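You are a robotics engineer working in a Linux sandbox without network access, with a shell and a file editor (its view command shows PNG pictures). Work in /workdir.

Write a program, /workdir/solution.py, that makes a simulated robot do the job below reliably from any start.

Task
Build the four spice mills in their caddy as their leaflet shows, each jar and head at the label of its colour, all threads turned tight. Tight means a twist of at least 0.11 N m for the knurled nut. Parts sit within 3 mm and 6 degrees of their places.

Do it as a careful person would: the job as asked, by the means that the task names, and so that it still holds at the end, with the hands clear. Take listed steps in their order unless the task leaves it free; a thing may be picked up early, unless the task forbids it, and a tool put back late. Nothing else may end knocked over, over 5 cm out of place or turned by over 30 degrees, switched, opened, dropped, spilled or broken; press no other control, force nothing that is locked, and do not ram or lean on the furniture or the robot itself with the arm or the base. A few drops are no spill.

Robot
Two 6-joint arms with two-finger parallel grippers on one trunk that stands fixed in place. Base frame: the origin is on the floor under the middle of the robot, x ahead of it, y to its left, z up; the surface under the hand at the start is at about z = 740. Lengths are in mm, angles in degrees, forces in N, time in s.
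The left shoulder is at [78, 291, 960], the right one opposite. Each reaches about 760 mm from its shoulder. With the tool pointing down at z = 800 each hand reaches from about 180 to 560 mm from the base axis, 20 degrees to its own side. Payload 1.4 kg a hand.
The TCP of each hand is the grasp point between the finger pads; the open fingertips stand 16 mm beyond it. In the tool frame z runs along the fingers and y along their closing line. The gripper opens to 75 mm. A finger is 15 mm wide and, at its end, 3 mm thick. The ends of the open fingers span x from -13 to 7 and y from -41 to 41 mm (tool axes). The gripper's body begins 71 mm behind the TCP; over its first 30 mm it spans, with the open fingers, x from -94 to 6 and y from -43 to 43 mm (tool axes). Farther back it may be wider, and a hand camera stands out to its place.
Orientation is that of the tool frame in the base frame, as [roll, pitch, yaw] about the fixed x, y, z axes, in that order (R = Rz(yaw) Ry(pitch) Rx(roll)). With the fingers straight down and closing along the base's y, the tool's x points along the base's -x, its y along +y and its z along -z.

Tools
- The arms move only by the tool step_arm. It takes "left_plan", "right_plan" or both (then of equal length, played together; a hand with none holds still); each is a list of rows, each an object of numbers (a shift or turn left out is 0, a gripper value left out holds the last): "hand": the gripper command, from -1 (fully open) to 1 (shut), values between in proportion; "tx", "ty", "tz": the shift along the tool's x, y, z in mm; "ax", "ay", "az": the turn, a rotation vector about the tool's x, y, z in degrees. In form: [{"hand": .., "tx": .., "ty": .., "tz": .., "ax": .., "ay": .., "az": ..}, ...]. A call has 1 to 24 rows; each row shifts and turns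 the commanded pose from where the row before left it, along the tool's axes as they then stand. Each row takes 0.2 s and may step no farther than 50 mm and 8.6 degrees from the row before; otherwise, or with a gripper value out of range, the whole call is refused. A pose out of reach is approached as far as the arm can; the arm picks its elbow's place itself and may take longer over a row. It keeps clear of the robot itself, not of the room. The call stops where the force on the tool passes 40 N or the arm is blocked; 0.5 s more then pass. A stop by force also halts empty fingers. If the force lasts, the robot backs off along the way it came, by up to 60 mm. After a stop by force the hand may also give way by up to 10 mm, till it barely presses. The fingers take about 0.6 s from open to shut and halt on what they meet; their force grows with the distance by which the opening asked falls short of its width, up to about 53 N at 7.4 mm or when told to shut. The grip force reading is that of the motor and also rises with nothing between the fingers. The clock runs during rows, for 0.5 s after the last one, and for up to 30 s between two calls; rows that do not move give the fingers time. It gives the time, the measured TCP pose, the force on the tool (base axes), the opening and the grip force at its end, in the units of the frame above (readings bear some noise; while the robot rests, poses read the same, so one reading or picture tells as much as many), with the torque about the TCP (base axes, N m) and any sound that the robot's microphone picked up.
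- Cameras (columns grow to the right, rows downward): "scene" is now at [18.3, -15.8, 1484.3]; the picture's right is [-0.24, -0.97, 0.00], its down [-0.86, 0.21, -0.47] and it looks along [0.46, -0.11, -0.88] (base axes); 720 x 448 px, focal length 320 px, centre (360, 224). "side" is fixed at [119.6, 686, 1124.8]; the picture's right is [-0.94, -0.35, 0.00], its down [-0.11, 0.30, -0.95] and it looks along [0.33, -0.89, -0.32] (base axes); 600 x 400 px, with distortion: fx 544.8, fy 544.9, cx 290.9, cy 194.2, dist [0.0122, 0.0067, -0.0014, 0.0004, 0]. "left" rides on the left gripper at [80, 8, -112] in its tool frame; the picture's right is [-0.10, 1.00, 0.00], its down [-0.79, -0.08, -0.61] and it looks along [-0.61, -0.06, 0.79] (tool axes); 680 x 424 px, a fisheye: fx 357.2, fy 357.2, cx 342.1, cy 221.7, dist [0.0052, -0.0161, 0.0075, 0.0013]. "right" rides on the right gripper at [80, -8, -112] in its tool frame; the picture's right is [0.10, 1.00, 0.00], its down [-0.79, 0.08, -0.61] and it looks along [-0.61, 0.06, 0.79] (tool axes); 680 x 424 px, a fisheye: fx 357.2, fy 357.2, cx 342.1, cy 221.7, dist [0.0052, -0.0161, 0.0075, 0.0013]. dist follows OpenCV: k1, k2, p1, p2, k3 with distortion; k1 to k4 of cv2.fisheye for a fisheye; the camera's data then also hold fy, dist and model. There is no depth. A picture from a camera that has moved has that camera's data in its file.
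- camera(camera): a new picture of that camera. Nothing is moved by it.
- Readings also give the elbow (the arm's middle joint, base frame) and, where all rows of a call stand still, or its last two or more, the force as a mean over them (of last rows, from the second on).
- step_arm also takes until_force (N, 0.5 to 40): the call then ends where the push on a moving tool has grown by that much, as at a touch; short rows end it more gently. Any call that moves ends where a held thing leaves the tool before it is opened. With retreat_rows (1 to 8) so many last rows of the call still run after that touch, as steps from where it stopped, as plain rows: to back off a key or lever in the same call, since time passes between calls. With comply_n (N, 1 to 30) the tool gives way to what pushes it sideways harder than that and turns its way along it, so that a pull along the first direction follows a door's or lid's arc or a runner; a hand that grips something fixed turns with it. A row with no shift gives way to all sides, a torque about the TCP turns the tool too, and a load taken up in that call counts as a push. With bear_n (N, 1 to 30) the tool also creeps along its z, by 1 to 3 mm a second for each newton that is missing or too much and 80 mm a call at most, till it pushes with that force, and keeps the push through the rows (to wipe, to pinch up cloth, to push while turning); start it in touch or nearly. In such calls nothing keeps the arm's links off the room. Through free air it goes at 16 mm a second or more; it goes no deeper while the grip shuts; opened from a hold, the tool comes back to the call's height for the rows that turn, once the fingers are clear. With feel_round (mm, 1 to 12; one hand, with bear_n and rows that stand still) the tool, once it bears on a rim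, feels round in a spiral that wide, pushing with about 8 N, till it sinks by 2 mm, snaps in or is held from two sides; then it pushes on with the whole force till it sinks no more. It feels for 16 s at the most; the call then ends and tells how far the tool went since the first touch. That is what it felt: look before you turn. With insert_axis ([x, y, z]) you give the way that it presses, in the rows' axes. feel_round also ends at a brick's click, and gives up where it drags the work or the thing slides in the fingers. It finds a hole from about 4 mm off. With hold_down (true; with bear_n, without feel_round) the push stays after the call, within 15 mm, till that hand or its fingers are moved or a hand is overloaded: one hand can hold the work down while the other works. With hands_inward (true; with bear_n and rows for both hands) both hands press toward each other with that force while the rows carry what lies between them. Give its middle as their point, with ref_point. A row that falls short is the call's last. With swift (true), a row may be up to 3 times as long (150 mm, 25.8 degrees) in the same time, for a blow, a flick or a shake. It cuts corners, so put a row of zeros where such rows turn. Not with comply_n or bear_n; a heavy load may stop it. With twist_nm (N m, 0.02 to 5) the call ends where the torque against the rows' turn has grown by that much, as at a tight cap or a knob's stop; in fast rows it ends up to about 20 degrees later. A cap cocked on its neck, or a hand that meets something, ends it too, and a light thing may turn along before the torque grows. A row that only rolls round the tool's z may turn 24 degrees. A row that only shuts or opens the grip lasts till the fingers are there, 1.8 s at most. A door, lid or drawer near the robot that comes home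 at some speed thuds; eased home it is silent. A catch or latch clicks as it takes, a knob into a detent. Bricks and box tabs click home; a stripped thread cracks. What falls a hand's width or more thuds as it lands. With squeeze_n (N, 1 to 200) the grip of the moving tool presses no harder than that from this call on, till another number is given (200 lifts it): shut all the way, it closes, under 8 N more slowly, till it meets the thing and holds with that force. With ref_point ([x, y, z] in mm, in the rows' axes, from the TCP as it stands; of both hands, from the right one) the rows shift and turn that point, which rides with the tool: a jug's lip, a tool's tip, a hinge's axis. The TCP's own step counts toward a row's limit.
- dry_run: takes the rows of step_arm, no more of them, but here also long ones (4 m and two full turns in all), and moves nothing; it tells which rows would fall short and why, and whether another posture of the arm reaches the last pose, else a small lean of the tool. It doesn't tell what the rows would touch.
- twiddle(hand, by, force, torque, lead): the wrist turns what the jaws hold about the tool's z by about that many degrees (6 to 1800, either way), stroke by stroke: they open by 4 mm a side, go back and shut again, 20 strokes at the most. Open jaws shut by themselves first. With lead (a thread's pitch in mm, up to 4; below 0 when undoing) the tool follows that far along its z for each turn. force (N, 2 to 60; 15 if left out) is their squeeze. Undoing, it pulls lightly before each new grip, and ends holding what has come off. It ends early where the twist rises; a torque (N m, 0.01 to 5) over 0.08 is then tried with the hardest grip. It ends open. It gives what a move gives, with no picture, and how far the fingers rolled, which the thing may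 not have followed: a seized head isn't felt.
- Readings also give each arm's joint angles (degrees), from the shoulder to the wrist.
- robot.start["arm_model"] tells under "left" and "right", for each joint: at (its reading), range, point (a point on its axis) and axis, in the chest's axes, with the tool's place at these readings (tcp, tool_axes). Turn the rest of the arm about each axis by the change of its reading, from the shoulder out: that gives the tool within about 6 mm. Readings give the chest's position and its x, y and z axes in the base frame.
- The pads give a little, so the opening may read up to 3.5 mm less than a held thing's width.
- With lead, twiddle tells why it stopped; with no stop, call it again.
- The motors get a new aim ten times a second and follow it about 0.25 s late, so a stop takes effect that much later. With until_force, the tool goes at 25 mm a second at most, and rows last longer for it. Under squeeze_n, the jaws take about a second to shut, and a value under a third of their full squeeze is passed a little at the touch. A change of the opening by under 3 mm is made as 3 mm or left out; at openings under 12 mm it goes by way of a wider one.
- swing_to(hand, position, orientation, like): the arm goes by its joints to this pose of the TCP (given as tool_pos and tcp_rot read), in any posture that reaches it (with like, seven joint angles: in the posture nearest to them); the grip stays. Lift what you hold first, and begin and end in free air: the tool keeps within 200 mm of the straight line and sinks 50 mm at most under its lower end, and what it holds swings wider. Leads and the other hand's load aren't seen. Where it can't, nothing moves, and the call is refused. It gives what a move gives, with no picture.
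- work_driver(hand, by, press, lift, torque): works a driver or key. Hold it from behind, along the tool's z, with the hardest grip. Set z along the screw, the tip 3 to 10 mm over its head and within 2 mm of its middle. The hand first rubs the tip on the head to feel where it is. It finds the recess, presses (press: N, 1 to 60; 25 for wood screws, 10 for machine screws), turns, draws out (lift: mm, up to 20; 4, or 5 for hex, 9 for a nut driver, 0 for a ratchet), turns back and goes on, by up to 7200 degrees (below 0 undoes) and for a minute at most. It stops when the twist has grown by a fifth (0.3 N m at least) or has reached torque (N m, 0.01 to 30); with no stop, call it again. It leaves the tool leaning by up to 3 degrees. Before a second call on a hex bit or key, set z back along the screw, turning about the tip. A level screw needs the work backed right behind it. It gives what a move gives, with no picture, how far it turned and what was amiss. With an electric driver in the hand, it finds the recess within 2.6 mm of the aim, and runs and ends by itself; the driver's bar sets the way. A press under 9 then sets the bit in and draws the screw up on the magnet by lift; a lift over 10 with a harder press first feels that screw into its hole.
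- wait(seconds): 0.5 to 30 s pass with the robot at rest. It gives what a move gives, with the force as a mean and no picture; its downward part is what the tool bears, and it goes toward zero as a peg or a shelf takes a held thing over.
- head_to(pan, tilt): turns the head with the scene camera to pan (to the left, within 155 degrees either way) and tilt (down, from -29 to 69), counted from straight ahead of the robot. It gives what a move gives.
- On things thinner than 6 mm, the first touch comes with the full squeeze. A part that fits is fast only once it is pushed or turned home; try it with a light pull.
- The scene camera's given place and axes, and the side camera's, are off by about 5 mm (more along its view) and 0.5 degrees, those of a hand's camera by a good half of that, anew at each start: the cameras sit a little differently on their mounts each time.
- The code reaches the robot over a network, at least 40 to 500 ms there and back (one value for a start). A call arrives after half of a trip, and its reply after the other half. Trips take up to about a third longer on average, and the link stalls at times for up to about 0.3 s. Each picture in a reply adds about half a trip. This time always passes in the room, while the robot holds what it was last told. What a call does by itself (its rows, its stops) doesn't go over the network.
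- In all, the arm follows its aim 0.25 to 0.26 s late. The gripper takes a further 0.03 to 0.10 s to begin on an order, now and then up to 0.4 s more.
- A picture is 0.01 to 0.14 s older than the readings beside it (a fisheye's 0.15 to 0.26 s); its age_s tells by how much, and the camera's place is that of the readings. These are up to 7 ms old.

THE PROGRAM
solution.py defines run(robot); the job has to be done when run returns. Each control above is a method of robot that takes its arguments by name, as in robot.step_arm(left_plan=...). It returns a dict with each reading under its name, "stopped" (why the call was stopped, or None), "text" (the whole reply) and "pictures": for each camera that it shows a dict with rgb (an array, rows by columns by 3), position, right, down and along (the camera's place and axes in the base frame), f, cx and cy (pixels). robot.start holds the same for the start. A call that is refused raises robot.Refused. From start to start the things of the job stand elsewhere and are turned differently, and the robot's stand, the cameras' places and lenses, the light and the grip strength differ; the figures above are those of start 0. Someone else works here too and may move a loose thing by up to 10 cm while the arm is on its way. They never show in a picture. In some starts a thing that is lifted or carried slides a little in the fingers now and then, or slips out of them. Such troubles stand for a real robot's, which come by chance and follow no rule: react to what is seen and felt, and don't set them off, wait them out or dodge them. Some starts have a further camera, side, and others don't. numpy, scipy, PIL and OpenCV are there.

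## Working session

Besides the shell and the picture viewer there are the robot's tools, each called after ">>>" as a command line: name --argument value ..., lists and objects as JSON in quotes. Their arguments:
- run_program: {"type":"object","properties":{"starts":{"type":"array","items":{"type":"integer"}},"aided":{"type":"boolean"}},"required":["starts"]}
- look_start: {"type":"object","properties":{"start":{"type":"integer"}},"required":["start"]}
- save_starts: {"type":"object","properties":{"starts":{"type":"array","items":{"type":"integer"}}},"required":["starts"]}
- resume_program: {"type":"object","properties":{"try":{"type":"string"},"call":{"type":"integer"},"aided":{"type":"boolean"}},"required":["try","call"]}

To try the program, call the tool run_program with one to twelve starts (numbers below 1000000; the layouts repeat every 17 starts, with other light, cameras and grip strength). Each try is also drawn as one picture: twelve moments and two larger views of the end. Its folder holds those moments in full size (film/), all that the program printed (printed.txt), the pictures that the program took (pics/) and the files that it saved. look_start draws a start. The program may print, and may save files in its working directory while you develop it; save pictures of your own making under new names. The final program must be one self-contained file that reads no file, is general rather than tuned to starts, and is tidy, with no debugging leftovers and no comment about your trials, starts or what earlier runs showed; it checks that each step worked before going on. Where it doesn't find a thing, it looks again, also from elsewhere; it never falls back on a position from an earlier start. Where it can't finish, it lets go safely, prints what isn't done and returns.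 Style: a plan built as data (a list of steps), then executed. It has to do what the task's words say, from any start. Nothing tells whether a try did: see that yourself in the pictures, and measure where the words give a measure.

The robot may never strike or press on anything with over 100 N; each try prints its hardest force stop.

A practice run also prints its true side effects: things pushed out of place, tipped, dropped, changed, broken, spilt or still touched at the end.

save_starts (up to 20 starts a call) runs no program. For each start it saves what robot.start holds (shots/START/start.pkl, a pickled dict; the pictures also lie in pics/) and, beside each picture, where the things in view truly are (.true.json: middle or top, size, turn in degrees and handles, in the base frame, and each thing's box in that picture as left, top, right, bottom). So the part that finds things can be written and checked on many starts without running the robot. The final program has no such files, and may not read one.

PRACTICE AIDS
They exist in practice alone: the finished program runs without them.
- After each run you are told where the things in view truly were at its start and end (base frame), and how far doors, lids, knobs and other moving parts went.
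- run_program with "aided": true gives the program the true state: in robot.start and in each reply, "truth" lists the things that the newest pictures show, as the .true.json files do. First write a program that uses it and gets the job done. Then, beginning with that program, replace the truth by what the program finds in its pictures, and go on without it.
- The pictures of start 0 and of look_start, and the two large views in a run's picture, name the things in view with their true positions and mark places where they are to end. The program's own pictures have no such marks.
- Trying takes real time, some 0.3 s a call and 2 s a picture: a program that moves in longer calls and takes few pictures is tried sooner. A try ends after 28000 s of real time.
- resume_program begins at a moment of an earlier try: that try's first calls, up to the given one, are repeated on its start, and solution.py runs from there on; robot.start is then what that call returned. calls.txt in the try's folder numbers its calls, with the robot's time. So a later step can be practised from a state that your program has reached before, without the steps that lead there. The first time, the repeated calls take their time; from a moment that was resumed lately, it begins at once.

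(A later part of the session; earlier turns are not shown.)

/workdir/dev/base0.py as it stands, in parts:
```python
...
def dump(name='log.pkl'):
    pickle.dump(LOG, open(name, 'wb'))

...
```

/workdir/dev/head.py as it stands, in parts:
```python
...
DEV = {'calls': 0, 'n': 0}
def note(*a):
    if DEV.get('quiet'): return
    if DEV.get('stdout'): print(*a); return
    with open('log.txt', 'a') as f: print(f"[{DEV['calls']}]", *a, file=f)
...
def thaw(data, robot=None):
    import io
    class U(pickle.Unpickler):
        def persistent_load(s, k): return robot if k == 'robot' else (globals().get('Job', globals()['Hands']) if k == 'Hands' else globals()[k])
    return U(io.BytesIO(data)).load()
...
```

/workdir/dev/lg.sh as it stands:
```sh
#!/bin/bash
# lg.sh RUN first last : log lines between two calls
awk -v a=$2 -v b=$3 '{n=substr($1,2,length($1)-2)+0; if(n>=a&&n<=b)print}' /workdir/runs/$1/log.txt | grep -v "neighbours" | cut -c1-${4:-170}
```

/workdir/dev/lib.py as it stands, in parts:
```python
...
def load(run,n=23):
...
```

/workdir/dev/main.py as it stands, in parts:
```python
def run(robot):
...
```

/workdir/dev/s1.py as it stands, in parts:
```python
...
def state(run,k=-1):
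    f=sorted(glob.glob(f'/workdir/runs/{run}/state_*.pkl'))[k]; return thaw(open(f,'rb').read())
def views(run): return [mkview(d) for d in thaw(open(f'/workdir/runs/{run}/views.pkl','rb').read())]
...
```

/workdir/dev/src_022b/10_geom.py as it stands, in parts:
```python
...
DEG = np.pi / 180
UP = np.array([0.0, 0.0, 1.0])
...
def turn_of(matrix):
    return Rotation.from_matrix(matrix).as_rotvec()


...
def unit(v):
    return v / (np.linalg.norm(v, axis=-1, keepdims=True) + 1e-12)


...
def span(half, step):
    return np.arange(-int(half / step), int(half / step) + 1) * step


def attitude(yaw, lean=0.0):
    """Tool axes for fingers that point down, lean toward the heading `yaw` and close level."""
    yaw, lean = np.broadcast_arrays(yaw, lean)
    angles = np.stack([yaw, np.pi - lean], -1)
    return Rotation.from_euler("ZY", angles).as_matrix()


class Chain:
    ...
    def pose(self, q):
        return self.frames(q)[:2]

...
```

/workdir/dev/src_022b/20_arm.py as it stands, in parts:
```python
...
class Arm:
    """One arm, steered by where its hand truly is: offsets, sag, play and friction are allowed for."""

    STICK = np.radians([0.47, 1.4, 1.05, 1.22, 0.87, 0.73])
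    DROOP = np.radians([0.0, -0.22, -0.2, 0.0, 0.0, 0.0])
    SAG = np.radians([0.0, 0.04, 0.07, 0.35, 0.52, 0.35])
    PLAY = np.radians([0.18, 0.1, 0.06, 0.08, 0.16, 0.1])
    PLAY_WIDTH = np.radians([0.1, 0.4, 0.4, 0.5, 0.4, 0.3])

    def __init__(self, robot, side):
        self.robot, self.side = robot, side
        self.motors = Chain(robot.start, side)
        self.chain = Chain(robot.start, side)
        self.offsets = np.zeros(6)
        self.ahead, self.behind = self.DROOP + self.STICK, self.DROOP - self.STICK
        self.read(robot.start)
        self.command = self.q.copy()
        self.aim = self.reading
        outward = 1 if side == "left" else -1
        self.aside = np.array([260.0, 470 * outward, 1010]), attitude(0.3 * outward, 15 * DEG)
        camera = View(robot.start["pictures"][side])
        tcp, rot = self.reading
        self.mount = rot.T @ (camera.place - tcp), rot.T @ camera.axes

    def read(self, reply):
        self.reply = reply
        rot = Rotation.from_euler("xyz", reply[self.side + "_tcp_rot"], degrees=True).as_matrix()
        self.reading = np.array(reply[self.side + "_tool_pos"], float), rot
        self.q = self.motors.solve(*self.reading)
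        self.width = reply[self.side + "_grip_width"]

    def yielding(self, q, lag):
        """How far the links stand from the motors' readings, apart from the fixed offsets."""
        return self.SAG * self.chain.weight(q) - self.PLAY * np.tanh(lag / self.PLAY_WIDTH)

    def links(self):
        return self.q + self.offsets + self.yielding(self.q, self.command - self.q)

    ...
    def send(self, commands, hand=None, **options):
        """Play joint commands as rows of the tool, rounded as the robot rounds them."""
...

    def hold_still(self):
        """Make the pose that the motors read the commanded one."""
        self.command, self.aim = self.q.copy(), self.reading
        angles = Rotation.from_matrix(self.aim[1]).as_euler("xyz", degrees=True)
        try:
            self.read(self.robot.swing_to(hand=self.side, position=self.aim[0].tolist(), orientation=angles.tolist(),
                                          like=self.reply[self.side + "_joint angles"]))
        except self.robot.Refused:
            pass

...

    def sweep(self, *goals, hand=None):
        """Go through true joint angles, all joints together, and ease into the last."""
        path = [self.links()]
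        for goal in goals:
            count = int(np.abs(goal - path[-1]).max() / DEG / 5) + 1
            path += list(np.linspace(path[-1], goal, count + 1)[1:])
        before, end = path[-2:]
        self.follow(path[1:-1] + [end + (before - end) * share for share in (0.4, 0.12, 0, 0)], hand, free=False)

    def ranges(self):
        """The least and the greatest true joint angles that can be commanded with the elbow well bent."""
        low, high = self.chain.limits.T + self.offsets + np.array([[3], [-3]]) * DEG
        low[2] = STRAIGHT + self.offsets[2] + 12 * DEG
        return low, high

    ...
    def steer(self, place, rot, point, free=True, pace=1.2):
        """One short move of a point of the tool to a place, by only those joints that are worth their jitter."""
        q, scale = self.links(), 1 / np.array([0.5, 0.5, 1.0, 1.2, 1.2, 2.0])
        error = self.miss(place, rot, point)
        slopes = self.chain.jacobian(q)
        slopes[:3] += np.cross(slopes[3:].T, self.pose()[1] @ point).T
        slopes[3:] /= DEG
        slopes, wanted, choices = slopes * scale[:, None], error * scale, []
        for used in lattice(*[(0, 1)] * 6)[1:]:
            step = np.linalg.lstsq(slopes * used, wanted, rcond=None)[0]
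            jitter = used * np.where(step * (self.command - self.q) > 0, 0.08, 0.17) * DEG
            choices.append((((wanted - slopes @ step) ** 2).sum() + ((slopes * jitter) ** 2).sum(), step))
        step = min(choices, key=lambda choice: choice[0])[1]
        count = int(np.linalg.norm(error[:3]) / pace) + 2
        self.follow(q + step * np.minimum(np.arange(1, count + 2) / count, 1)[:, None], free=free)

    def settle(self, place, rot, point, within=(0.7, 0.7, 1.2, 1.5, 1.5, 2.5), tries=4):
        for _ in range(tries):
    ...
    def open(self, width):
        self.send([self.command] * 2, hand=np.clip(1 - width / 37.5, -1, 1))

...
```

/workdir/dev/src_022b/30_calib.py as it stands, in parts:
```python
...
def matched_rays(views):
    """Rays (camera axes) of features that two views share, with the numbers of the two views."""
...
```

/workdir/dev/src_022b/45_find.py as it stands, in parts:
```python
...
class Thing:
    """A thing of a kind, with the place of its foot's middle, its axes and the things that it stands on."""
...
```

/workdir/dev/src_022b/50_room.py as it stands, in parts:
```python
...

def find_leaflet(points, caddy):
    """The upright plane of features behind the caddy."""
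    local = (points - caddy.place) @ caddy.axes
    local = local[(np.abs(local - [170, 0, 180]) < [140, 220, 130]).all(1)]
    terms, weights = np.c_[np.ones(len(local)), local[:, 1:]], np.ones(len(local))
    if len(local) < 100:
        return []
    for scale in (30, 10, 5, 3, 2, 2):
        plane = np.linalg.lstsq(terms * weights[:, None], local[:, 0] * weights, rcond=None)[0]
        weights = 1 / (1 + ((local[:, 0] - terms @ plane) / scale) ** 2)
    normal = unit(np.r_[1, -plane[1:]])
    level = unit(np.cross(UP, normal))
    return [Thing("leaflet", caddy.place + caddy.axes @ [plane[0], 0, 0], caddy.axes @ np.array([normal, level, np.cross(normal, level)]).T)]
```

```bash
cd /workdir; python - <<'EOF'
import re
p='src/20_arm.py'; s=open(p).read()
s=s.replace('''    STICK = np.radians([0.47, 1.4, 1.05, 1.22, 0.87, 0.73])
    DROOP = np.radians([0.0, -0.22, -0.2, 0.0, 0.0, 0.0])
''','''    # A moving joint trails its command by STICK and RUB (for each N m of weight) about DROOP, and gives by GIVE under a load.
    STICK = np.radians([0.43, 0.6, 0.65, 1.07, 0.94, 0.82])
    RUB = np.radians([0.0, 0.115, 0.08, 0.3, 0.0, 0.4])
    DROOP = np.radians([0.0, -0.2, -0.2, 0.0, 0.0, 0.0])
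    GIVE = np.radians([0.72, 0.72, 0.72, 5.7, 5.7, 5.7])
    # A link bends away from its motor by SAG (for each N m) and has PLAY.
''')
s=s.replace('''        self.ahead, self.behind = self.DROOP + self.STICK, self.DROOP - self.STICK
''','''        self.friction, self.mass = np.ones(6), 0.0
''')
s=s.replace('''self.SAG * self.chain.weight(q) -''','''self.SAG * self.chain.weight(q, self.mass) -''')
a=s.index('    def hold_still'); b=s.index('    def sweep')
s=s[:a]+'''    def anchor(self):
        """Tell the robot the commanded pose outright, for a stop of either arm makes it forget the sum of the rows."""
        angles = Rotation.from_matrix(self.aim[1]).as_euler("xyz", degrees=True)
        try:
            self.read(self.robot.swing_to(hand=self.side, position=self.aim[0].tolist(), orientation=angles.tolist(),
                                          like=self.reply[self.side + "_joint angles"]))
        except self.robot.Refused:
            note('ANCHOR REFUSED')  #DEV
            pass

    def hold_still(self):
        """Make the pose that the motors read the commanded one."""
        self.command, self.aim = self.q.copy(), self.reading
        self.anchor()

    def band(self, q):
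        """The middle and the half width of the band within which a joint's command leaves it at rest."""
        weight = self.chain.weight(q, self.mass)
        return self.DROOP - self.GIVE * (weight - self.chain.weight(q)), self.friction * (self.STICK + self.RUB * np.abs(weight))

    def follow(self, path, hand=None, free=True, urge=0.0):
        """Draw the links along a path of true joint angles; in free air, learn how far each joint trails.

        A joint that is stuck beyond its band keeps the share `urge` of that surplus.
        """
        commands, start, lag, way = [], self.links(), self.command - self.q, np.zeros(6)
        last, stuck = start, lag - self.band(start)[0]
        for goal in path:
            moving = np.abs(goal - last) > 0.03 * DEG
            way, last = np.where(moving, np.sign(goal - last), way), np.where(moving, goal, last)
            middle, half = self.band(last)
            lag = np.where(way, middle + way * (half + urge * np.maximum(way * stuck - half, 0)), lag)
            commands.append(last - self.offsets - self.yielding(last, lag) + lag)
        before = self.q, self.command  #DEV
        self.send(commands, hand)
        DEV.setdefault('trace', []).append((self.side, DEV['calls'], *before, self.q, self.command, np.array(commands), way, lag, free, self.width))  #DEV
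        if free:
            ratio = np.clip(way * (self.command - self.q - middle) / half, 0.5, 1.6)
            self.friction = np.clip(self.friction * np.where(way * (last - start) > DEG, ratio ** 0.12, 1), 0.6, 1.6)

'''+s[b:]
s=s.replace('''[:, None], free=free)

    def settle''','''[:, None], free=False, urge=0.5 * free)

    def settle''')
s=s.replace('''jitter = used * np.where(step * (self.command - self.q) > 0''','''jitter = used * np.where(step * (self.command - self.q - self.band(q)[0]) > 0''')
open(p,'w').write(s)
EOF
sed -n '/def steer/,/def settle/p' src/20_arm.py; cat dev/fr2.py | head -40; ls -t dev | head -12
```

```text
    def steer(self, place, rot, point, free=True, pace=1.2):
        """One short move of a point of the tool to a place, by only those joints that are worth their jitter."""
        q, scale = self.links(), 1 / np.array([0.5, 0.5, 1.0, 1.2, 1.2, 2.0])
        error = self.miss(place, rot, point)
        slopes = self.chain.jacobian(q)
        slopes[:3] += np.cross(slopes[3:].T, self.pose()[1] @ point).T
        slopes[3:] /= DEG
        slopes, wanted, choices = slopes * scale[:, None], error * scale, []
        for used in lattice(*[(0, 1)] * 6)[1:]:
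            step = np.linalg.lstsq(slopes * used, wanted, rcond=None)[0]
            jitter = used * np.where(step * (self.command - self.q - self.band(q)[0]) > 0, 0.08, 0.17) * DEG
            choices.append((((wanted - slopes @ step) ** 2).sum() + ((slopes * jitter) ** 2).sum(), step))
        step = min(choices, key=lambda choice: choice[0])[1]
        count = int(np.linalg.norm(error[:3]) / pace) + 2
        self.follow(q + step * np.minimum(np.arange(1, count + 2) / count, 1)[:, None], free=False, urge=0.5 * free)

    def settle(self, place, rot, point, within=(0.7, 0.7, 1.2, 1.5, 1.5, 2.5), tries=4):
from lib import *
T=pickle.load(open('/workdir/runs/018_start0/trace.pkl','rb'))
C=np.array([t[0] for t in T])/DEG; Q=np.array([t[1] for t in T])/DEG; L=C-Q
dQ=np.diff(Q,axis=0); dL=np.diff(L,axis=0); dC=np.diff(C,axis=0)
for j in range(6):
    s=np.sign(L[1:,j]); s0=np.sign(L[:-1,j])
    X=np.c_[dL,np.where(s==s0,dC[:,j],0)]; X[:,j]=s-s0
    w=np.linalg.lstsq(X,dQ[:,j],rcond=None)[0]; print(j,w,dQ[:,j].std().round(3),(dQ[:,j]-X@w).std().round(3))
k=np.arange(60,130)
save('a',np.vstack([np.hstack([plot([(k,Q[k,j]-Q[0,j]),(k,C[k,j]-Q[0,j])],750,300,f'J{j+1}') for j in r]) for r in ((0,1),(2,3),(4,5))]))
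src_022b
w5.py
w4.py
w3.py
w2.py
w1.py
z1.py
z5.py
z4.py
z3.py
sm.py
z2.py
```

```bash
cd /workdir/dev; cat > b2.py <<'EOF'
from s1 import *
R=[]
for n in (19,20,21,22,23,24,25):
    T=pickle.load(open(f'/workdir/runs/022_start{n}/trace.pkl','rb')); j=state(f'022_start{n}')
    for t in T:
        side,call,q0,c0,q,c,cm,way,lag,free,w=t
        if not free or (n==23 and call>200): continue
        a=j.arms[side]; a.mass=0; a.friction=np.ones(6)
        tau=a.chain.weight(q); mid,half=a.band(q)
        if abs(w-44.7)<3: continue
        R.append((n,side=='left',tau,way*(np.abs(q-q0)>DEG),(c-q)/DEG,mid/DEG,half/DEG))
tau,way,lag,mid,half=[np.array([r[k] for r in R]) for k in range(2,7)]
for k in range(6):
    m=way[:,k]!=0; res=(lag-mid-way*half)[m,k]
    print(k,m.sum(),'tau',np.percentile(tau[m,k],[5,50,95]),'res mean',res.mean().round(2),'sd',res.std().round(2),'way',(res*way[m,k]).mean().round(2),'slope',np.polyfit(tau[m,k]+1e-6*np.arange(m.sum()),res,1))
EOF
python b2.py
```

```text
0 24 tau [0.01 0.06 0.11] res mean 0.01 sd 0.11 way 0.02 slope [-0.49  0.04]
1 295 tau [ 4.48 10.02 12.95] res mean -0.17 sd 0.4 way 0.09 slope [-0.04  0.21]
2 438 tau [4.31 5.24 5.65] res mean 0.2 sd 0.73 way -0.19 slope [-0.03  0.33]
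3 467 tau [0.04 0.25 0.71] res mean -0.07 sd 0.69 way -0.07 slope [ 0.54 -0.23]
4 43 tau [-0.08 -0.02  0.06] res mean -0.06 sd 0.2 way 0.0 slope [-0.68 -0.07]
5 194 tau [-0.    0.    0.01] res mean 0.01 sd 0.2 way 0.04 slope [-5.7   0.03]
```

```bash
cd /workdir; python - <<'EOF'
p='src/20_arm.py'; s=open(p).read()
s=s.replace('''    # A moving joint trails its command by STICK and RUB (for each N m of weight) about DROOP, and gives by GIVE under a load.
''','''    # A moving joint trails its command by STICK; for each N m of weight it trails by RUB more and sinks by DROOP,
    # and for each N m of load it sinks by GIVE.
''')
s=s.replace("DROOP = np.radians([0.0, -0.2, -0.2, 0.0, 0.0, 0.0])","DROOP = np.radians([0.0, 0.03, 0.04, 0.0, 0.0, 0.0])")
s=s.replace('''        weight = self.chain.weight(q, self.mass)
        return self.DROOP - self.GIVE * (weight - self.chain.weight(q)), self.friction * (self.STICK + self.RUB * np.abs(weight))
''','''        own, whole = self.chain.weight(q), self.chain.weight(q, self.mass)
        return -self.DROOP * own - self.GIVE * (whole - own), self.friction * (self.STICK + self.RUB * np.abs(whole))
''')
open(p,'w').write(s)
EOF
cd dev; sed -i 's/^    m=way.*/    m=way[:,k]!=0; res=(lag-mid-way*half)[m,k]/; s/res.mean().round(2)/np.median(res).round(2)/; s/res.std().round(2)/(1.48*np.median(abs(res-np.median(res)))).round(2)/; s/(res\*way\[m,k\]).mean().round(2)/np.median(res*way[m,k]).round(2)/' b2.py; python b2.py
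```

```text
0 24 tau [0.01 0.06 0.11] res mean -0.0 sd 0.08 way 0.01 slope [-0.49  0.04]
1 295 tau [ 4.48 10.02 12.95] res mean -0.06 sd 0.24 way 0.04 slope [-0.01  0.01]
2 438 tau [4.31 5.24 5.65] res mean 0.07 sd 0.47 way -0.1 slope [0.01 0.13]
3 467 tau [0.04 0.25 0.71] res mean -0.05 sd 0.38 way -0.05 slope [ 0.54 -0.23]
4 43 tau [-0.08 -0.02  0.06] res mean -0.07 sd 0.15 way -0.0 slope [-0.68 -0.07]
5 194 tau [-0.    0.    0.01] res mean 0.02 sd 0.18 way 0.04 slope [-5.7   0.03]
```

```bash
cd /workdir/dev; cat > w6.py <<'EOF'
from s1 import *
from multiprocessing import Pool
def f(run):
    j=state(run); V=views(run)[:23]; L=[t for t in j.room.things if t.kind=='leaflet'][0]
    pairs,rays=matched_rays(V); places=np.array([v.place for v in V]); axes=np.array([v.axes for v in V])
    a,b=np.einsum("nkij,nkj->kni",axes[pairs],rays); base=places[pairs[:,1]]-places[pairs[:,0]]
    n=np.cross(a,b); reach=(np.cross(base,b)*n).sum(1)/(n**2).sum(1); P=places[pairs[:,0]]+reach[:,None]*a
    ca,cb=np.cross(base,a),np.cross(base,b); e=357*(ca*b).sum(1)/np.sqrt((ca**2+cb**2).sum(1))
    P=P[abs(e)<.5]; pickle.dump(P,open(f'/workdir/runs/{run}/points.pkl','wb'))
    l=(P-L.place)@L.axes; l=l[(abs(l[:,0])<4)&(l[:,2]>10)&(l[:,2]<320)&(abs(l[:,1])<330)]
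    return run[9:],len(l),np.percentile(l[:,1],[0,.5,2,50,98,99.5,100]).round(),np.percentile(l[:,2],[1,99]).round()
R=[r.split('/')[-1] for r in sorted(glob.glob('/workdir/runs/011_start*')) if glob.glob(r+'/state_*.pkl')]
for r in Pool(6).map(f,R): print(*r)
EOF
nproc; python w6.py
```

```text
2
0 2961 [-221. -211. -199.   27.  173.  176.  200.] [ 34. 263.]
1 3201 [-199. -192. -184.   64.  196.  198.  315.] [ 29. 250.]
10 3083 [-263. -242. -215.   37.  141.  280.  289.] [ 30. 279.]
11 3194 [-213. -194. -180.   81.  195.  197.  206.] [ 29. 250.]
13 3385 [-195. -188. -143.   45.  196.  198.  206.] [ 31. 261.]
16 3915 [-194. -182. -154.   72.  197.  200.  208.] [ 30. 264.]
2 4345 [-198. -189. -167.   81.  194.  197.  205.] [ 33. 258.]
3 3101 [-195. -190. -140.   72.  195.  197.  208.] [ 31. 257.]
5 3429 [-305. -185. -152.   66.  203.  312.  326.] [ 29. 256.]
7 3564 [-216. -185. -154.   64.  195.  196.  206.] [ 30. 249.]
```

```bash
cd /workdir; python - <<'EOF'
p='src/50_room.py'; s=open(p).read()
a=s.index('def find_leaflet')
s=s[:a]+'''def find_leaflet(points, caddy):
    """The leaning plane of features behind the caddy."""
    local = (points - caddy.place) @ caddy.axes
    local = local[(np.abs(local - [170, 0, 180]) < [140, 280, 130]).all(1)]
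    terms, weights = np.c_[np.ones(len(local)), local[:, 1:]], np.ones(len(local))
    if len(local) < 100:
        return []
    for scale in (30, 10, 5, 3, 2, 2):
        plane = np.linalg.lstsq(terms * weights[:, None], local[:, 0] * weights, rcond=None)[0]
        weights = 1 / (1 + ((local[:, 0] - terms @ plane) / scale) ** 2)
    middles = span(100, 1)
    middle = middles[(np.clip(215 - np.abs(local[:, 1] - middles[:, None]), 0, 20) @ weights).argmax()]
    normal = unit(np.r_[1, -plane[1:]])
    level = unit(np.cross(UP, normal))
    foot = caddy.place + caddy.axes @ [plane[0] + plane[1] * middle, middle, 0]
    return [Thing("leaflet", foot, caddy.axes @ np.array([normal, level, np.cross(normal, level)]).T)]
'''
open(p,'w').write(s)
EOF
cd dev; cat > w7.py <<'EOF'
from s1 import *
for r in sorted(glob.glob('/workdir/runs/011_start*/points.pkl')):
    run=r.split('/')[-2]; j=state(run); L=find_leaflet(pickle.load(open(r,'rb')),j.caddy)[0]
    print(run,(L.place-j.caddy.place)@j.caddy.axes,round(L.yaw/DEG,1),j.caddy.place,round(j.caddy.yaw/DEG,1))
EOF
python w7.py
```

```text
011_start0 [ 88.91 -16.     0.  ] 0.3 [ 463.49 -177.5   740.47] -0.0
011_start1 [94.17  2.    0.  ] 0.5 [ 468.49 -176.25  740.99] 0.6
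011_start10 [ 84.78 -55.     0.  ] -2.0 [ 571.49 -173.75  740.89] 0.5
011_start11 [94.19  2.    0.  ] -0.9 [521.74 -78.5  740.91] -0.8
011_start13 [94.21  4.    0.  ] -0.9 [ 460.24 -133.    741.37] -0.8
011_start16 [95.15 11.    0.  ] 0.6 [ 527.75 -121.25  740.21] 0.6
011_start2 [94.5  3.   0. ] -1.0 [466.99 -82.75 741.55] -0.8
011_start3 [94.63  2.    0.  ] -0.0 [ 572.   -179.    740.46] -0.1
011_start5 [96.35 10.    0.  ] -0.8 [ 458.24 -190.    740.65] -1.4
011_start7 [89.79  3.    0.  ] -0.9 [ 468.24 -134.5   740.76] -0.7
```

```bash
cd /workdir; for v in "206 8" "203 10" "210 20" "200 6"; do set -- $v; sed -i -E "s/np.clip\([0-9]+ - np.abs\(local\[:, 1\] - middles\[:, None\]\), 0, [0-9]+\)/np.clip($1 - np.abs(local[:, 1] - middles[:, None]), 0, $2)/" src/50_room.py; (cd dev; python w7.py | sed -E 's/.*start([0-9]+) \[ *[0-9.]+ +(-?[0-9]+).*/\1:\2/' | tr '\n' ' '; echo); done
```

```text
0:-15 1:0 10:-57 11:4 13:6 16:8 2:3 3:4 5:11 7:5 
0:-17 1:4 10:-53 11:4 13:5 16:13 2:5 3:4 5:11 7:5 
0:-16 1:5 10:-51 11:6 13:7 16:13 2:6 3:7 5:14 7:7 
0:-18 1:3 10:-54 11:3 13:4 16:12 2:4 3:3 5:11 7:3 
```

```bash
cd /workdir; sed -i -E "s/np.clip\([0-9]+ - np.abs\(local\[:, 1\] - middles\[:, None\]\), 0, [0-9]+\)/np.clip(206 - np.abs(local[:, 1] - middles[:, None]), 0, 8)/" src/50_room.py; grep -n "middles" src/50_room.py; grep -n "AREA" src/*.py; cat dev/w4.py
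```

```text
78:    middles = span(100, 1)
79:    middle = middles[(np.clip(206 - np.abs(local[:, 1] - middles[:, None]), 0, 8) @ weights).argmax()]
src/45_find.py:6:AREA = (200, 800, -620, 380)
src/45_find.py:210:def candidates(kind, views, known=(), screens=(), area=AREA, count=10, upward=0.0, cell=1.25):
src/45_find.py:232:        cells, field = level_field(views, TABLE + height + RIM, AREA, cell)
src/50_room.py:33:        cells = level_cells(AREA, self.CELL, TABLE)
src/50_room.py:48:        cells = (points[..., :2] - [AREA[0], AREA[2]]) / self.CELL
src/55_plan.py:109:    cells = level_cells(AREA, 10.0, TABLE).reshape(-1, 3)
from s1 import *
def table(j,t,beside,heads,opening=None):
    for arm in j.arms.values():
        rows=[]
        for h in heads:
            row=''
            for lean in np.arange(0,60,5):
                rot=attitude(h*DEG,lean*DEG); tcp=lane(grip_pose(t.kind,t.place,rot),rot,RISES[:4]); R=np.tile(rot,(4,1,1))
                ok=arm.reaches(arm.chain.solve(tcp,R)).all()
                g=j.room.gap(tcp,R,hand_balls(opening or GRIPS[t.kind].opening),beside)
                row+=f'{g.min():5.0f}' if ok else '    .'
            if row.replace('.','').strip(): print(arm.side,f'{h:5.0f}',row)
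j=state('022_start22',1); t=min(j.room.parts('nut'),key=lambda t:np.linalg.norm(t.place-[520,-334,740]))
print('22 early'); table(j,t,j.room.without(t),range(-30,100,15)); print({k:round(g.cost,1) for k,g in j.grips_on(t).items()})
j=state('022_start22'); t=j.loose('nut')[0]; print('22 late'); table(j,t,j.room.without(t),range(-30,135,15))
j=state('022_start24',1); t=min(j.room.parts('nut'),key=lambda t:np.linalg.norm(t.place-[526,-276,740]))
print('24 early'); table(j,t,j.room.without(t),range(-30,100,15)); print({k:round(g.cost,1) for k,g in j.grips_on(t).items()})
j=state('022_start24'); t=j.loose('jar')[0]; print('24 jar'); table(j,t,j.room.without(t),[-9,-99]);table(j,t,j.room.without(t),[-9,-99],56)
print('----')
for run,p in (('022_start22',[520,-334,740]),('022_start24',[526,-276,740])):
  for k in (1,2,3):
    j=state(run,k); t=min(j.room.parts('nut'),key=lambda t:np.linalg.norm(t.place-p)); built=[]
    for colour in COLOURS:
        jar = j.seat(colour, "jar", []); built += [jar, j.seat(colour, "head", [jar])]
    B=j.room.without(t,*j.room.parts('jar'))+built
    print(run,t.place,{k:(round(g.cost,1),round(np.arctan2(-g.rot[0, 1], g.rot[1, 1]) / DEG)) for k,g in j.grips_on(t,B).items()}, least_cost(j.grips_on(t)))
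  table(j,t,B,range(45,120,15))
```

```bash
cd /workdir; dev/lg.sh 022_start19 840 1000 200 | cut -c1-200 | head -70
```

```text
[843] spot green head [-0.03  0.61 -0.  ] 0.0 1.42
[843] seating nut [-0.07  0.02 -0.61] height 0.41 slant 0.2 score 1.54
[852] stroke 0.41 30 twists [0.05, 0.06, 0.06, 0.07, 0.2, 0.2] held [-0.04 -0.    0.75] [-0.65  1.7  -0.34] F[ 2.8 -0.5  0.1] Mz0.07 w20.7 g27.5  F[ 4.   0.4 -0.3] Mz0.2 w20.7 g28.3 
[856] spot green head [ 0.16 -0.2  -0.  ] -0.0 1.38
[856] seating nut [-0.16  0.02 -0.38] height 0.03 slant 0.2 score 1.36
[864] stroke 0.03 30 twists [0.18, 0.2, 0.28, 0.28] held [-0.41 -0.    1.85] [-1.88  0.31  0.06] F[ 3.4  1.  -0.1] Mz0.06 w20.7 g27.0  F[ 6.   1.5 -0.9] Mz0.28 w20.7 g27.3 
[867] spot green head [-0.07 -0.24  0.  ] 0.0 1.46
[867] seating nut [-0.1   0.02  0.02] height 0.04 slant 0.2 score 1.39
[868] STEP 25 ('mount', 'nut', 3) robot time 1998.0 real 2341
[868] CARRY nut [364.5   -2.25 740.  ] to red right lean 15 [(45, 45.0, 1.5), (105, 45.0, 1.2)] 165 
[870] spot nut [ 0.11  0.16 -0.  ] -0.0 1.47
[872] spot nut [ 0.46  0.79 -0.  ] 0.0 1.29
[875] take miss [-0.21 -0.91  0.28 -0.86  0.01  0.63] F[ 2.6  2.1 -0.7] Mz0.04 w37.7 g0.1 
[876] shut F[0.7 1.5 0. ] Mz0.01 w21.1 g15.6 
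[877] lifted [-1.04  0.   20.39] F[ 0.1 -0.4 -2.3] Mz-0.01 w21.1 g15.8 
[879] load nut [-0.72  0.17 -0.02] [ 0.01 -1.21  0.  ] 1.16 21.1
[879] spot red head [ 3.77 -3.59  0.  ] 3.0 1.79
[879] TROUBLE a pose lies out of the right arm's reach
[881] load nut [-0.32  0.15  0.22] [-0.03 -0.42 -0.  ] 1.59 21.1
[883] load nut [-0.18  0.07  0.21] [-0.02 -0.32 -0.  ] 1.33 21.1
[884] lower 4.5 (0, 0) [-1.14 -1.19  3.18] F[-0.4  0.2  0.9] Mz0.0 w21.1 g15.9 
[885] lower 3 (0, 0) [-0.06  0.2   3.25] F[1.  1.5 2. ] Mz-0.02 w21.1 g16.1 
[886] lower -1 (0, 0) [-1.17 -0.75 -0.52] F[-1.3 -0.7  3.8] Mz-0.02 w21.1 g16.0 
[888] CARRY nut [360.   0. 740.] to blue left lean 15 [(-45, 45.0, 1.5), (22, 45.0, 1.8)] 135 
[892] spot nut [-2.27 -1.77 -0.  ] -0.0 1.34
[894] spot nut [ 0.43 -1.19  0.  ] 0.0 1.26
[895] take miss [ 0.19 -1.13  0.26 -0.23  0.25  0.24] F[-0.4  0.4  0.9] Mz0.03 w37.7 g0.0 
[896] shut F[-1.3 -0.4  3.4] Mz0.01 w21.1 g15.8 
[897] lifted [ 1.4   0.   19.78] F[-0.4 -0.1 -1.4] Mz-0.04 w21.1 g15.5 
[899] load nut [-0.31  0.16  0.1 ] [ 0.   -1.49  0.  ] 1.32 21.1
[899] spot blue head [ 1.11 -1.05 -0.  ] 7.5 1.7
[899] TROUBLE a pose lies out of the left arm's reach
[901] load nut [-0.55  0.09  0.03] [ 0.   -1.49 -0.  ] 1.56 21.1
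[903] load nut [-0.14  0.13  0.17] [ 0.01 -0.94 -0.  ] 1.6 21.1
[905] load nut [-0.03  0.14  0.07] [ 0.05 -0.11  0.  ] 1.59 21.1
[906] lower 4.5 (0, 0) [ 0.92 -0.44  6.  ] F[-0.6 -0.5 -0.9] Mz0.0 w21.1 g15.1 
[907] lower 3 (0, 0) [-1.31  1.9   4.84] F[-1.2  2.4  0.4] Mz-0.03 w21.1 g15.5 
[908] lower 2 (0, 0) [ 1.49 -1.41  3.34] F[-3.5  4.4  1. ] Mz-0.02 w21.1 g15.7 
[909] lower -1 (0, 0) [ 0.93 -1.22 -0.17] F[-3.2  4.3 -0.4] Mz0.0 w21.1 g15.4 
[912] CARRY nut [ 360. -100.  740.] to red right lean 10 [(38, 65.0, 1.4), (68, 45.0, 1.5)] 135 
[916] spot nut [1.22 0.38 0.  ] 0.0 1.42
[918] spot nut [-0.23  0.22 -0.  ] 0.0 1.3
[920] spot nut [-0.4   0.31  0.  ] 0.0 1.3
[921] take miss [ 0.31  0.29  0.44 -0.11  0.05  0.67] F[0.4 0.1 1.5] Mz0.0 w39.1 g0.0 
[922] shut F[ 0.7 -0.4  4.5] Mz0.06 w21.1 g14.9 
[924] lifted [-0.19  0.   19.55] F[ 0.7  0.4 -2.1] Mz-0.02 w21.1 g14.6 
[926] load nut [-0.52  0.1   0.09] [-0.   -0.93  0.  ] 1.15 21.1
[926] spot red head [ 4.26 -0.97 -0.  ] 0.0 1.8
[926] TROUBLE a pose lies out of the right arm's reach
[928] load nut [-0.34  0.26  0.28] [ 0.01 -0.78 -0.  ] 1.74 21.1
[930] load nut [-0.16  0.07  0.24] [-0.01 -0.25  0.  ] 1.59 21.1
[931] lower 4.5 (0, 0) [-2.45 -1.37  4.33] F[-0.8  0.8  1.3] Mz-0.02 w21.1 g14.4 
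[932] lower 3 (0, 0) [-2.03 -1.38  1.83] F[-0.8  0.2  1.6] Mz-0.03 w21.1 g14.6 
[933] lower 2 (0, 0) [ 0.22 -0.51  1.35] F[0.6 1.2 1.4] Mz0.05 w21.1 g14.3 
[934] lower -1 (0, 0) [-0.75 -0.77 -0.94] F[-1.1  0.   3. ] Mz0.03 w21.4 g15.2 
[936] CARRY nut [ 330. -150.  740.] to blue left lean 15 [(-60, 45.0, 1.5), (-7, 45.0, 2.5)] 98 
[940] spot nut [-2.47 -1.81 -0.  ] 0.0 1.46
[942] spot nut [ 0.25  0.05 -0.  ] 0.0 1.31
[945] take miss [ 0.2  -0.78  2.02  0.    0.09  1.12] F[-0.5 -0.5  0.7] Mz0.03 w39.1 g0.0 
[946] shut F[-1.7  2.9  2. ] Mz0.02 w21.1 g14.6 
[947] lifted [-0.01  0.   17.92] F[ 0.5 -0.6 -1.5] Mz-0.04 w21.1 g13.7 
[949] load nut [-0.13  0.15  0.15] [ 0.   -1.19  0.  ] 1.17 21.1
[949] spot blue head [-0.26  0.05 -0.  ] 0.0 1.71
[952] load nut [-0.24  0.09  0.12] [-0.   -0.45  0.  ] 1.07 21.1
[952] spot blue head [0.13 0.29 0.  ] 0.0 1.62
[954] load nut [-0.12  0.03  0.14] [-0.   -0.15  0.  ] 1.14 21.1
[954] spot blue head [-0.3  -0.35 -0.  ] 28.5 1.7
[955] lower 10.3 (0, 0) [-0.55  0.72  8.08] F[-0.3 -0.6  0. ] Mz0.04 w21.1 g16.4 
[956] lower 8.8 (0, 0) [-0.48  0.51  5.94] F[-0.4 -0.4  3.2] Mz-0.02 w21.1 g17.0 
[957] lower 3.3 (0, 0) [-0.41  0.46  5.66] F[-2.   0.5  4.4] Mz0.01 w21.1 g16.2 
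```

```bash
cd /workdir/dev; cat > q1.py <<'EOF'
from s1 import *
for run,c in (('19',879),('19',899),('19',926),('23',850)):
    j=thaw(open(f'/workdir/runs/022_start{run}/state_{c:04d}.pkl','rb').read()); a=j.busy; a.mass=0
    print(run,c,a.side,np.degrees(a.q).round(1),'off',np.degrees(a.offsets).round(1),'lim',np.degrees(a.ranges()).round(0)[:,2:4].ravel(), a.pose()[0], j.load.place, np.degrees(turn_of(attitude(0,j.grip.lean)@j.load.axes)))
EOF
python q1.py; ./lg.sh 022_start23 800 852 170
```

```text
19 879 right [ 32.8  53.   36.7  83.2  76.8 -71.9] off [-1.5 -0.2 -0.3  3.  -2.2 -1.1] lim [ 26. -82. 172.  88.] [469.62 -47.45 929.29] [-1.76  0.17 20.36] [ -0.24  -1.09 -44.37]
19 899 left [ 33.   55.   33.4  83.3 104.1  55.6] off [ 0.5 -0.3 -0.  -0.6 -1.3 -0.3] lim [ 26. -86. 172.  84.] [466.33  30.12 933.01] [ 1.09  0.16 19.87] [-0.82 -1.06 45.54]
19 926 right [ 33.4  55.4  31.9  81.   85.7 -33.4] off [-1.5 -0.2 -0.3  3.  -2.2 -1.1] lim [ 26. -82. 172.  88.] [472.38 -52.64 931.07] [-0.71  0.1  19.64] [  0.25  -0.91 -36.73]
23 850 right [ 36.9  60.6  37.3  83.2 110.3 -53.8] off [-1.2 -0.2 -0.4  4.4 -2.6  0.8] lim [ 25. -81. 172.  89.] [ 478.75 -105.68  890.78] [-6.73  0.01 18.5 ] [  3.1  -23.76 -14.54]
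[801] STEP 21 ('mount', 'nut', 1) robot time 1601.0 real 1588
[801] CARRY nut [ 441.5 -397.5  740. ] to black right lean 5 [(-15, 45.0, 1.4), (90, 45.0, 0.5)] 180 
[803] spot nut [ 1.1  -1.97 -0.  ] 0.0 1.28
[805] spot nut [0.33 1.06 0.  ] 0.0 1.4
[808] take miss [-3.72  0.97 -1.88 -0.45  0.36  0.8 ] F[-0.4  0.1  0.9] Mz0.06 w37.8 g0.0 
[808] TROUBLE the fingers do not get down to the nut
[810] CARRY nut [ 442.93 -398.41  740.  ] to black right lean 5 [(15, 45.0, 1.5), (90, 45.0, 0.5)] 180 
[812] spot nut [-0.43 -0.24 -0.  ] -0.0 1.46
[814] spot nut [-0.09 -0.17 -0.  ] 0.0 1.3
[814] take miss [ 0.53 -0.03 -0.88 -0.01 -0.44  0.39] F[0.7 0.3 0.9] Mz0.01 w36.8 g0.0 
[815] shut F[-1.7 -0.2  3.8] Mz-0.03 w21.0 g15.7 
[816] lifted [-1.56  0.   18.4 ] F[ 0.4  0.7 -1.2] Mz-0.03 w21.0 g15.3 
[818] load nut [-0.08  0.14  0.31] [-0.   -1.33 -0.  ] 1.51 21.0
[818] spot black head [ 1.05 -0.44 -0.  ] 4.5 1.48
[821] load nut [-0.26  0.02  0.3 ] [ 0.   -0.79  0.  ] 1.43 21.0
[821] spot black head [ 0.88  1.08 -0.  ] -0.0 1.84
[823] load nut [-0.3  -0.04  0.17] [-0.   -0.59 -0.  ] 1.4 21.0
[823] spot black head [-0.83 -1.07 -0.  ] 0.0 1.79
[824] lower 10.3 (0, 0) [ 3.5  -0.73  7.21] F[-4.7 -3.3 -0.3] Mz0.02 w21.0 g15.2 
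[825] lower 8.8 (0, 0) [ 0.88 -3.4   7.85] F[4.4 2.5 1.4] Mz-0.02 w21.0 g15.7 
[826] lower 7.8 (0, 0) [ 1.   -3.53  7.87] F[5.2 2.1 2. ] Mz-0.04 w21.0 g15.1 
[827] lower 3.3 (0, 0) [ 0.69 -3.55  7.25] F[3.3 1.5 2.6] Mz0.05 w21.0 g15.6 
[828] lower 1.3 (0, 0) [ 0.5  -3.37  7.02] F[2.9 1.6 3.2] Mz0.01 w21.0 g15.2 
[829] load nut [-0.38  0.07  0.18] [-0.   -1.96  0.  ] 1.25 21.0
[829] spot black head [ 0.36  0.02 -0.  ] 0.0 1.48
[829] nut offset [ 0.09 -3.01  6.85]
[830] lower 3.3 (0, 0) [ 1.42 -4.79  6.78] F[3.6 1.7 2.6] Mz0.0 w21.0 g14.8 
[831] lower 1.3 (0, 0) [ 1.39 -4.7   5.95] F[-2.4 -1.3  3.4] Mz0.02 w21.0 g14.4 
[832] load nut [-0.29  0.07 -0.03] [-0.03 -2.73  0.  ] 1.36 21.0
[832] spot black head [-0.09  0.38 -0.  ] 0.0 1.44
[832] nut offset [ 1.4  -4.79  5.98]
[833] lower 3.3 (1.5, 0) [ 1.81 -7.2   6.2 ] F[ 0.8 -0.4  2.2] Mz0.02 w21.0 g15.0 
[834] lower 1.3 (1.5, 0) [ 1.93 -9.09  5.17] F[-1.9 -1.4  2.9] Mz0.03 w21.0 g15.1 
[835] load nut [-3.84 -0.07  0.11] [ -0.   -17.96   0.  ] 1.84 21.0
[835] spot black head [ 0.03  0.35 -0.  ] -0.0 1.44
[835] nut offset [ 1.95 -4.12  4.84]
[836] lower 3.3 (-1.5, 0) [5.37 1.52 6.  ] F[-4.9 -5.1 -0.6] Mz0.02 w21.0 g15.0 
[837] lower 1.3 (-1.5, 0) [13.74  8.25  0.41] F[-0.5 -1.3  1.8] Mz0.02 w21.0 g14.6 
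[838] load nut [ 0.23  0.08 -0.2 ] [-0.02 -0.28  0.  ] 1.31 21.0
[838] spot black head [ 0.44  1.04 -0.  ] 28.5 1.17
[838] nut offset [13.2   5.55  0.66]
[839] lower 3.3 (0, 1.5) [20.23 11.34 -0.96] F[1.1 0.7 3. ] Mz0.02 w21.0 g14.8 
[840] lower 1.3 (0, 1.5) [20.54 12.29  0.  ] F[ 2.6  1.  -0.4] Mz0.0 w21.0 g14.9 
[841] load nut [-0.88 -0.22 -0.44] [-0.03  0.72  0.  ] 1.1 21.0
[841] spot black head [ 0.42  1.23 -0.  ] 18.0 1.09
[841] nut offset [18.8  12.04  0.19]
[842] lower 3.3 (0, -1.5) [14.06 11.26 -0.63] F[1.8 0.5 2.3] Mz-0.01 w21.0 g15.3 
[843] lower 1.3 (0, -1.5) [16.79 14.11  1.55] F[-1.6 -0.3 -1.9] Mz-0.03 w21.0 g14.7 
[844] load nut [ 0.31 -0.03 -0.07] [-0.02  0.87 -0.  ] 1.26 21.0
[844] spot black head [ 0.01 -0.59 -0.  ] 10.5 1.09
[844] nut offset [18.31 14.43  1.7 ]
[845] lower 3.3 (3, 0) [16.49 12.99  1.82] F[ 1.5  1.5 -0.3] Mz0.05 w21.0 g15.0 
[846] lower 1.3 (3, 0) [16.17 10.41  1.25] F[-1.4  0.3 -1.3] Mz-0.01 w21.0 g14.4 
[847] load nut [ 0.18  0.03 -0.1 ] [-0.04  0.43  0.  ] 1.13 21.0
[847] spot black head [-0.91 -0.48 -0.  ] 0.0 1.01
[847] nut offset [17.04 13.74  1.39]
[848] lower 3.3 (-3, 0) [19.06 14.15  4.32] F[ 1.4  1.5 -0.5] Mz0.04 w21.0 g15.0 
[849] lower 1.3 (-3, 0) [21.03 14.41  5.6 ] F[-2.8 -2.8 -1.9] Mz0.01 w21.0 g14.7 
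[850] load nut [ 0.13 -0.03 -0.13] [-0.03  0.18  0.  ] 1.13 21.0
[850] spot black head [ 0.47 -0.63 -0.  ] 0.0 1.18
[850] nut offset [20.57 11.96  5.77]
[850] TROUBLE a pose lies out of the right arm's reach
```

```bash
cd /workdir; dev/lg.sh 022_start21 805 866 150 | grep -v "^\[[0-9]*\] load" | head -40; echo; dev/lg.sh 022_start21 596 620 150 | head -30
```

```text
[806] spot nut [ 0.95  0.31 -0.  ] 0.0 1.31
[808] spot nut [-0.37 -1.57 -0.  ] -0.0 0.71
[811] take miss [ 1.36 -0.08  3.46  0.94 -0.01 -0.73] F[ 3.5 -1.  -1.8] Mz0.01 w38.0 g0.2 
[812] shut F[ 5.  -1.2  0.7] Mz-0.04 w20.9 g16.1 
[814] lifted [ 4.33  0.   17.61] F[ 1.5 -1.2 -2.1] Mz-0.04 w20.9 g16.0 
[816] spot green head [ 0.29  0.02 -0.  ] 27.0 1.53
[819] spot green head [ 0.32 -1.81 -0.  ] 0.0 1.47
[821] spot green head [-0.3  -0.34 -0.  ] -0.0 1.32
[822] lower 10.3 (0, 0) [0.16 0.84 9.43] F[-0.6  1.1  0.7] Mz-0.02 w20.9 g15.8 
[823] lower 8.8 (0, 0) [-0.03 -0.2   8.64] F[ 0.6 -0.3  0.1] Mz0.01 w20.9 g15.7 
[824] lower 3.3 (0, 0) [ 0.18 -0.52  5.24] F[-2.2  0.1  2.9] Mz-0.02 w20.8 g16.1 
[825] lower 1.3 (0, 0) [ 0.53 -0.5   5.13] F[-1.2  1.   2.7] Mz-0.04 w20.8 g15.8 
[826] spot green head [-0.66  1.48 -0.  ] 1.5 1.19
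[826] nut offset [ 1.1  -1.7   5.26]
[827] lower 3.3 (0, 0) [ 1.1  -0.77  4.83] F[-0.4 -0.7  1.7] Mz0.02 w20.9 g16.3 
[828] lower 1.3 (0, 0) [ 0.95 -0.54  4.64] F[-3.1 -0.2  1.9] Mz-0.02 w20.9 g15.3 
[829] spot green head [-0.37  1.23 -0.  ] -0.0 1.21
[829] nut offset [ 1.24 -1.67  4.54]
[830] lower 3.3 (1.5, 0) [ 1.62 -2.18  4.92] F[ 0.1 -1.7  1.3] Mz0.06 w20.9 g16.2 
[831] lower 1.3 (1.5, 0) [ 1.06 -0.64  5.21] F[-1.4 -1.2  2.5] Mz0.04 w20.9 g15.4 
[832] spot green head [-0.99  2.79  0.  ] 0.0 1.13
[832] nut offset [ 1.63 -1.96  5.03]
[833] lower 3.3 (-1.5, 0) [1.09 0.08 5.4 ] F[-0.8  0.   2.3] Mz0.05 w20.9 g15.8 
[834] lower 1.3 (-1.5, 0) [1.47 0.53 5.21] F[ 1.2 -1.2  5.2] Mz0.01 w20.9 g15.9 
[835] spot green head [ 0.01  1.34 -0.  ] 0.0 1.06
[835] nut offset [ 1.79 -2.29  5.13]
[836] lower 3.3 (0, 1.5) [ 3.3  -1.22  4.91] F[0.1 0.2 2.8] Mz-0.03 w20.9 g15.6 
[837] lower 1.3 (0, 1.5) [ 3.15 -0.19  4.95] F[ 0.5 -1.1  3.7] Mz-0.06 w20.9 g15.9 
[838] spot green head [-0.22  2.02 -0.  ] -0.0 0.95
[838] nut offset [ 1.93 -2.65  4.87]
[839] lower 3.3 (0, -1.5) [ 0.67 -2.35  4.65] F[-0.6 -0.7  3.1] Mz-0.02 w20.9 g15.7 
[840] lower 1.3 (0, -1.5) [ 1.39 -2.5   4.67] F[-1.8 -2.1  4.1] Mz-0.01 w20.9 g16.2 
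[841] spot green head [ 1.95  1.05 -0.  ] 1.5 0.45
[841] TROUBLE the green head is not where it was
[855] lower 4.5 (0, 0) [28.36 52.23 97.89] F[ 3.7  6.5 11.6] Mz-0.03 w20.9 g17.0 
[860] lower 3 (0, 0) [24.95 51.64 94.  ] F[ 2.8  6.3 11.6] Mz0.02 w20.9 g16.4 
[864] STOP time: 1907.2
[865] TROUBLE the right arm was stopped: stopped in row 16 (right hand): the held thing left the tool; the commanded pose is now the measured one

[597] load head [-0.08  0.02  0.06] [ 0.01 -0.04  0.  ] 1.55 45.0
[597] spot blue jar [-1.26 -0.07 -0.  ] -0.0 1.26
[598] lower 13.5 (0, -1.5) [ 1.91  0.55 21.09] F[-1.5 -1.3 -0.5] Mz-0.02 w45.0 g14.2 
[599] lower 12 (0, -1.5) [ 1.8   1.33 20.5 ] F[-0.6 -0.4  0. ] Mz0.06 w45.0 g14.8 
[600] lower 11 (0, -1.5) [-1.71 -1.73 14.69] F[-2.1 -2.4 -1.3] Mz0.06 w45.0 g14.2 
[601] lower 3.5 (0, -1.5) [ 2.85  2.13 13.26] F[-2.7 -1.9 -0.1] Mz-0.01 w45.0 g14.4 
[602] lower 1.5 (0, -1.5) [1.36 0.46 8.07] F[-0.7 -0.9  1.1] Mz0.01 w45.0 g14.1 
[604] load head [ 0.06 -0.01 -0.03] [0.   0.03 0.  ] 1.55 45.0
[604] spot blue jar [ 1.41  0.86 -0.  ] 0.1 1.3
[605] lower 13.5 (3, 0) [-0.49 -0.39 19.03] F[ 3.   3.4 -0.4] Mz-0.05 w45.0 g14.6 
[606] lower 3.5 (3, 0) [ 0.03  0.97 10.6 ] F[ 2.8  2.7 -0.7] Mz-0.01 w45.0 g14.1 
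[607] lower 1.5 (3, 0) [0.72 1.44 9.47] F[1.3 1.9 0.5] Mz-0.02 w45.0 g14.3 
[609] load head [-0.07 -0.01  0.05] [ 0.01 -0.06  0.  ] 1.54 45.0
[609] spot blue jar [-0.87 -0.68 -0.  ] -0.1 1.22
[610] lower 13.5 (-3, 0) [ 2.76  1.08 20.17] F[-4.4 -3.7 -1.6] Mz0.03 w45.0 g14.1 
[611] lower 12 (-3, 0) [ 0.59  0.15 18.94] F[-1.3 -0.9  0. ] Mz0.05 w45.0 g13.9 
[612] lower 3.5 (-3, 0) [2.29 1.09 8.19] F[-2.  -2.2 -0.2] Mz0.05 w45.0 g14.6 
[613] lower 1.5 (-3, 0) [2.03 2.56 3.39] F[3.8 4.4 0.2] Mz-0.02 w45.0 g13.7 
[614] seated [0.76 0.17 6.17] F[-3.1 -3.7 -0.9] Mz0.02 w45.0 g14.0 
[614] TROUBLE the blue head sticks on its way in
[618] load head [-0.02 -0.06  0.  ] [-0.58 -0.05 -1.41] 1.75 45.0
[619] STOP time: 1341.9
[620] TROUBLE the right arm was stopped: stopped in row 12 (right hand): the held thing left the tool; the commanded pose is now the measured one
```

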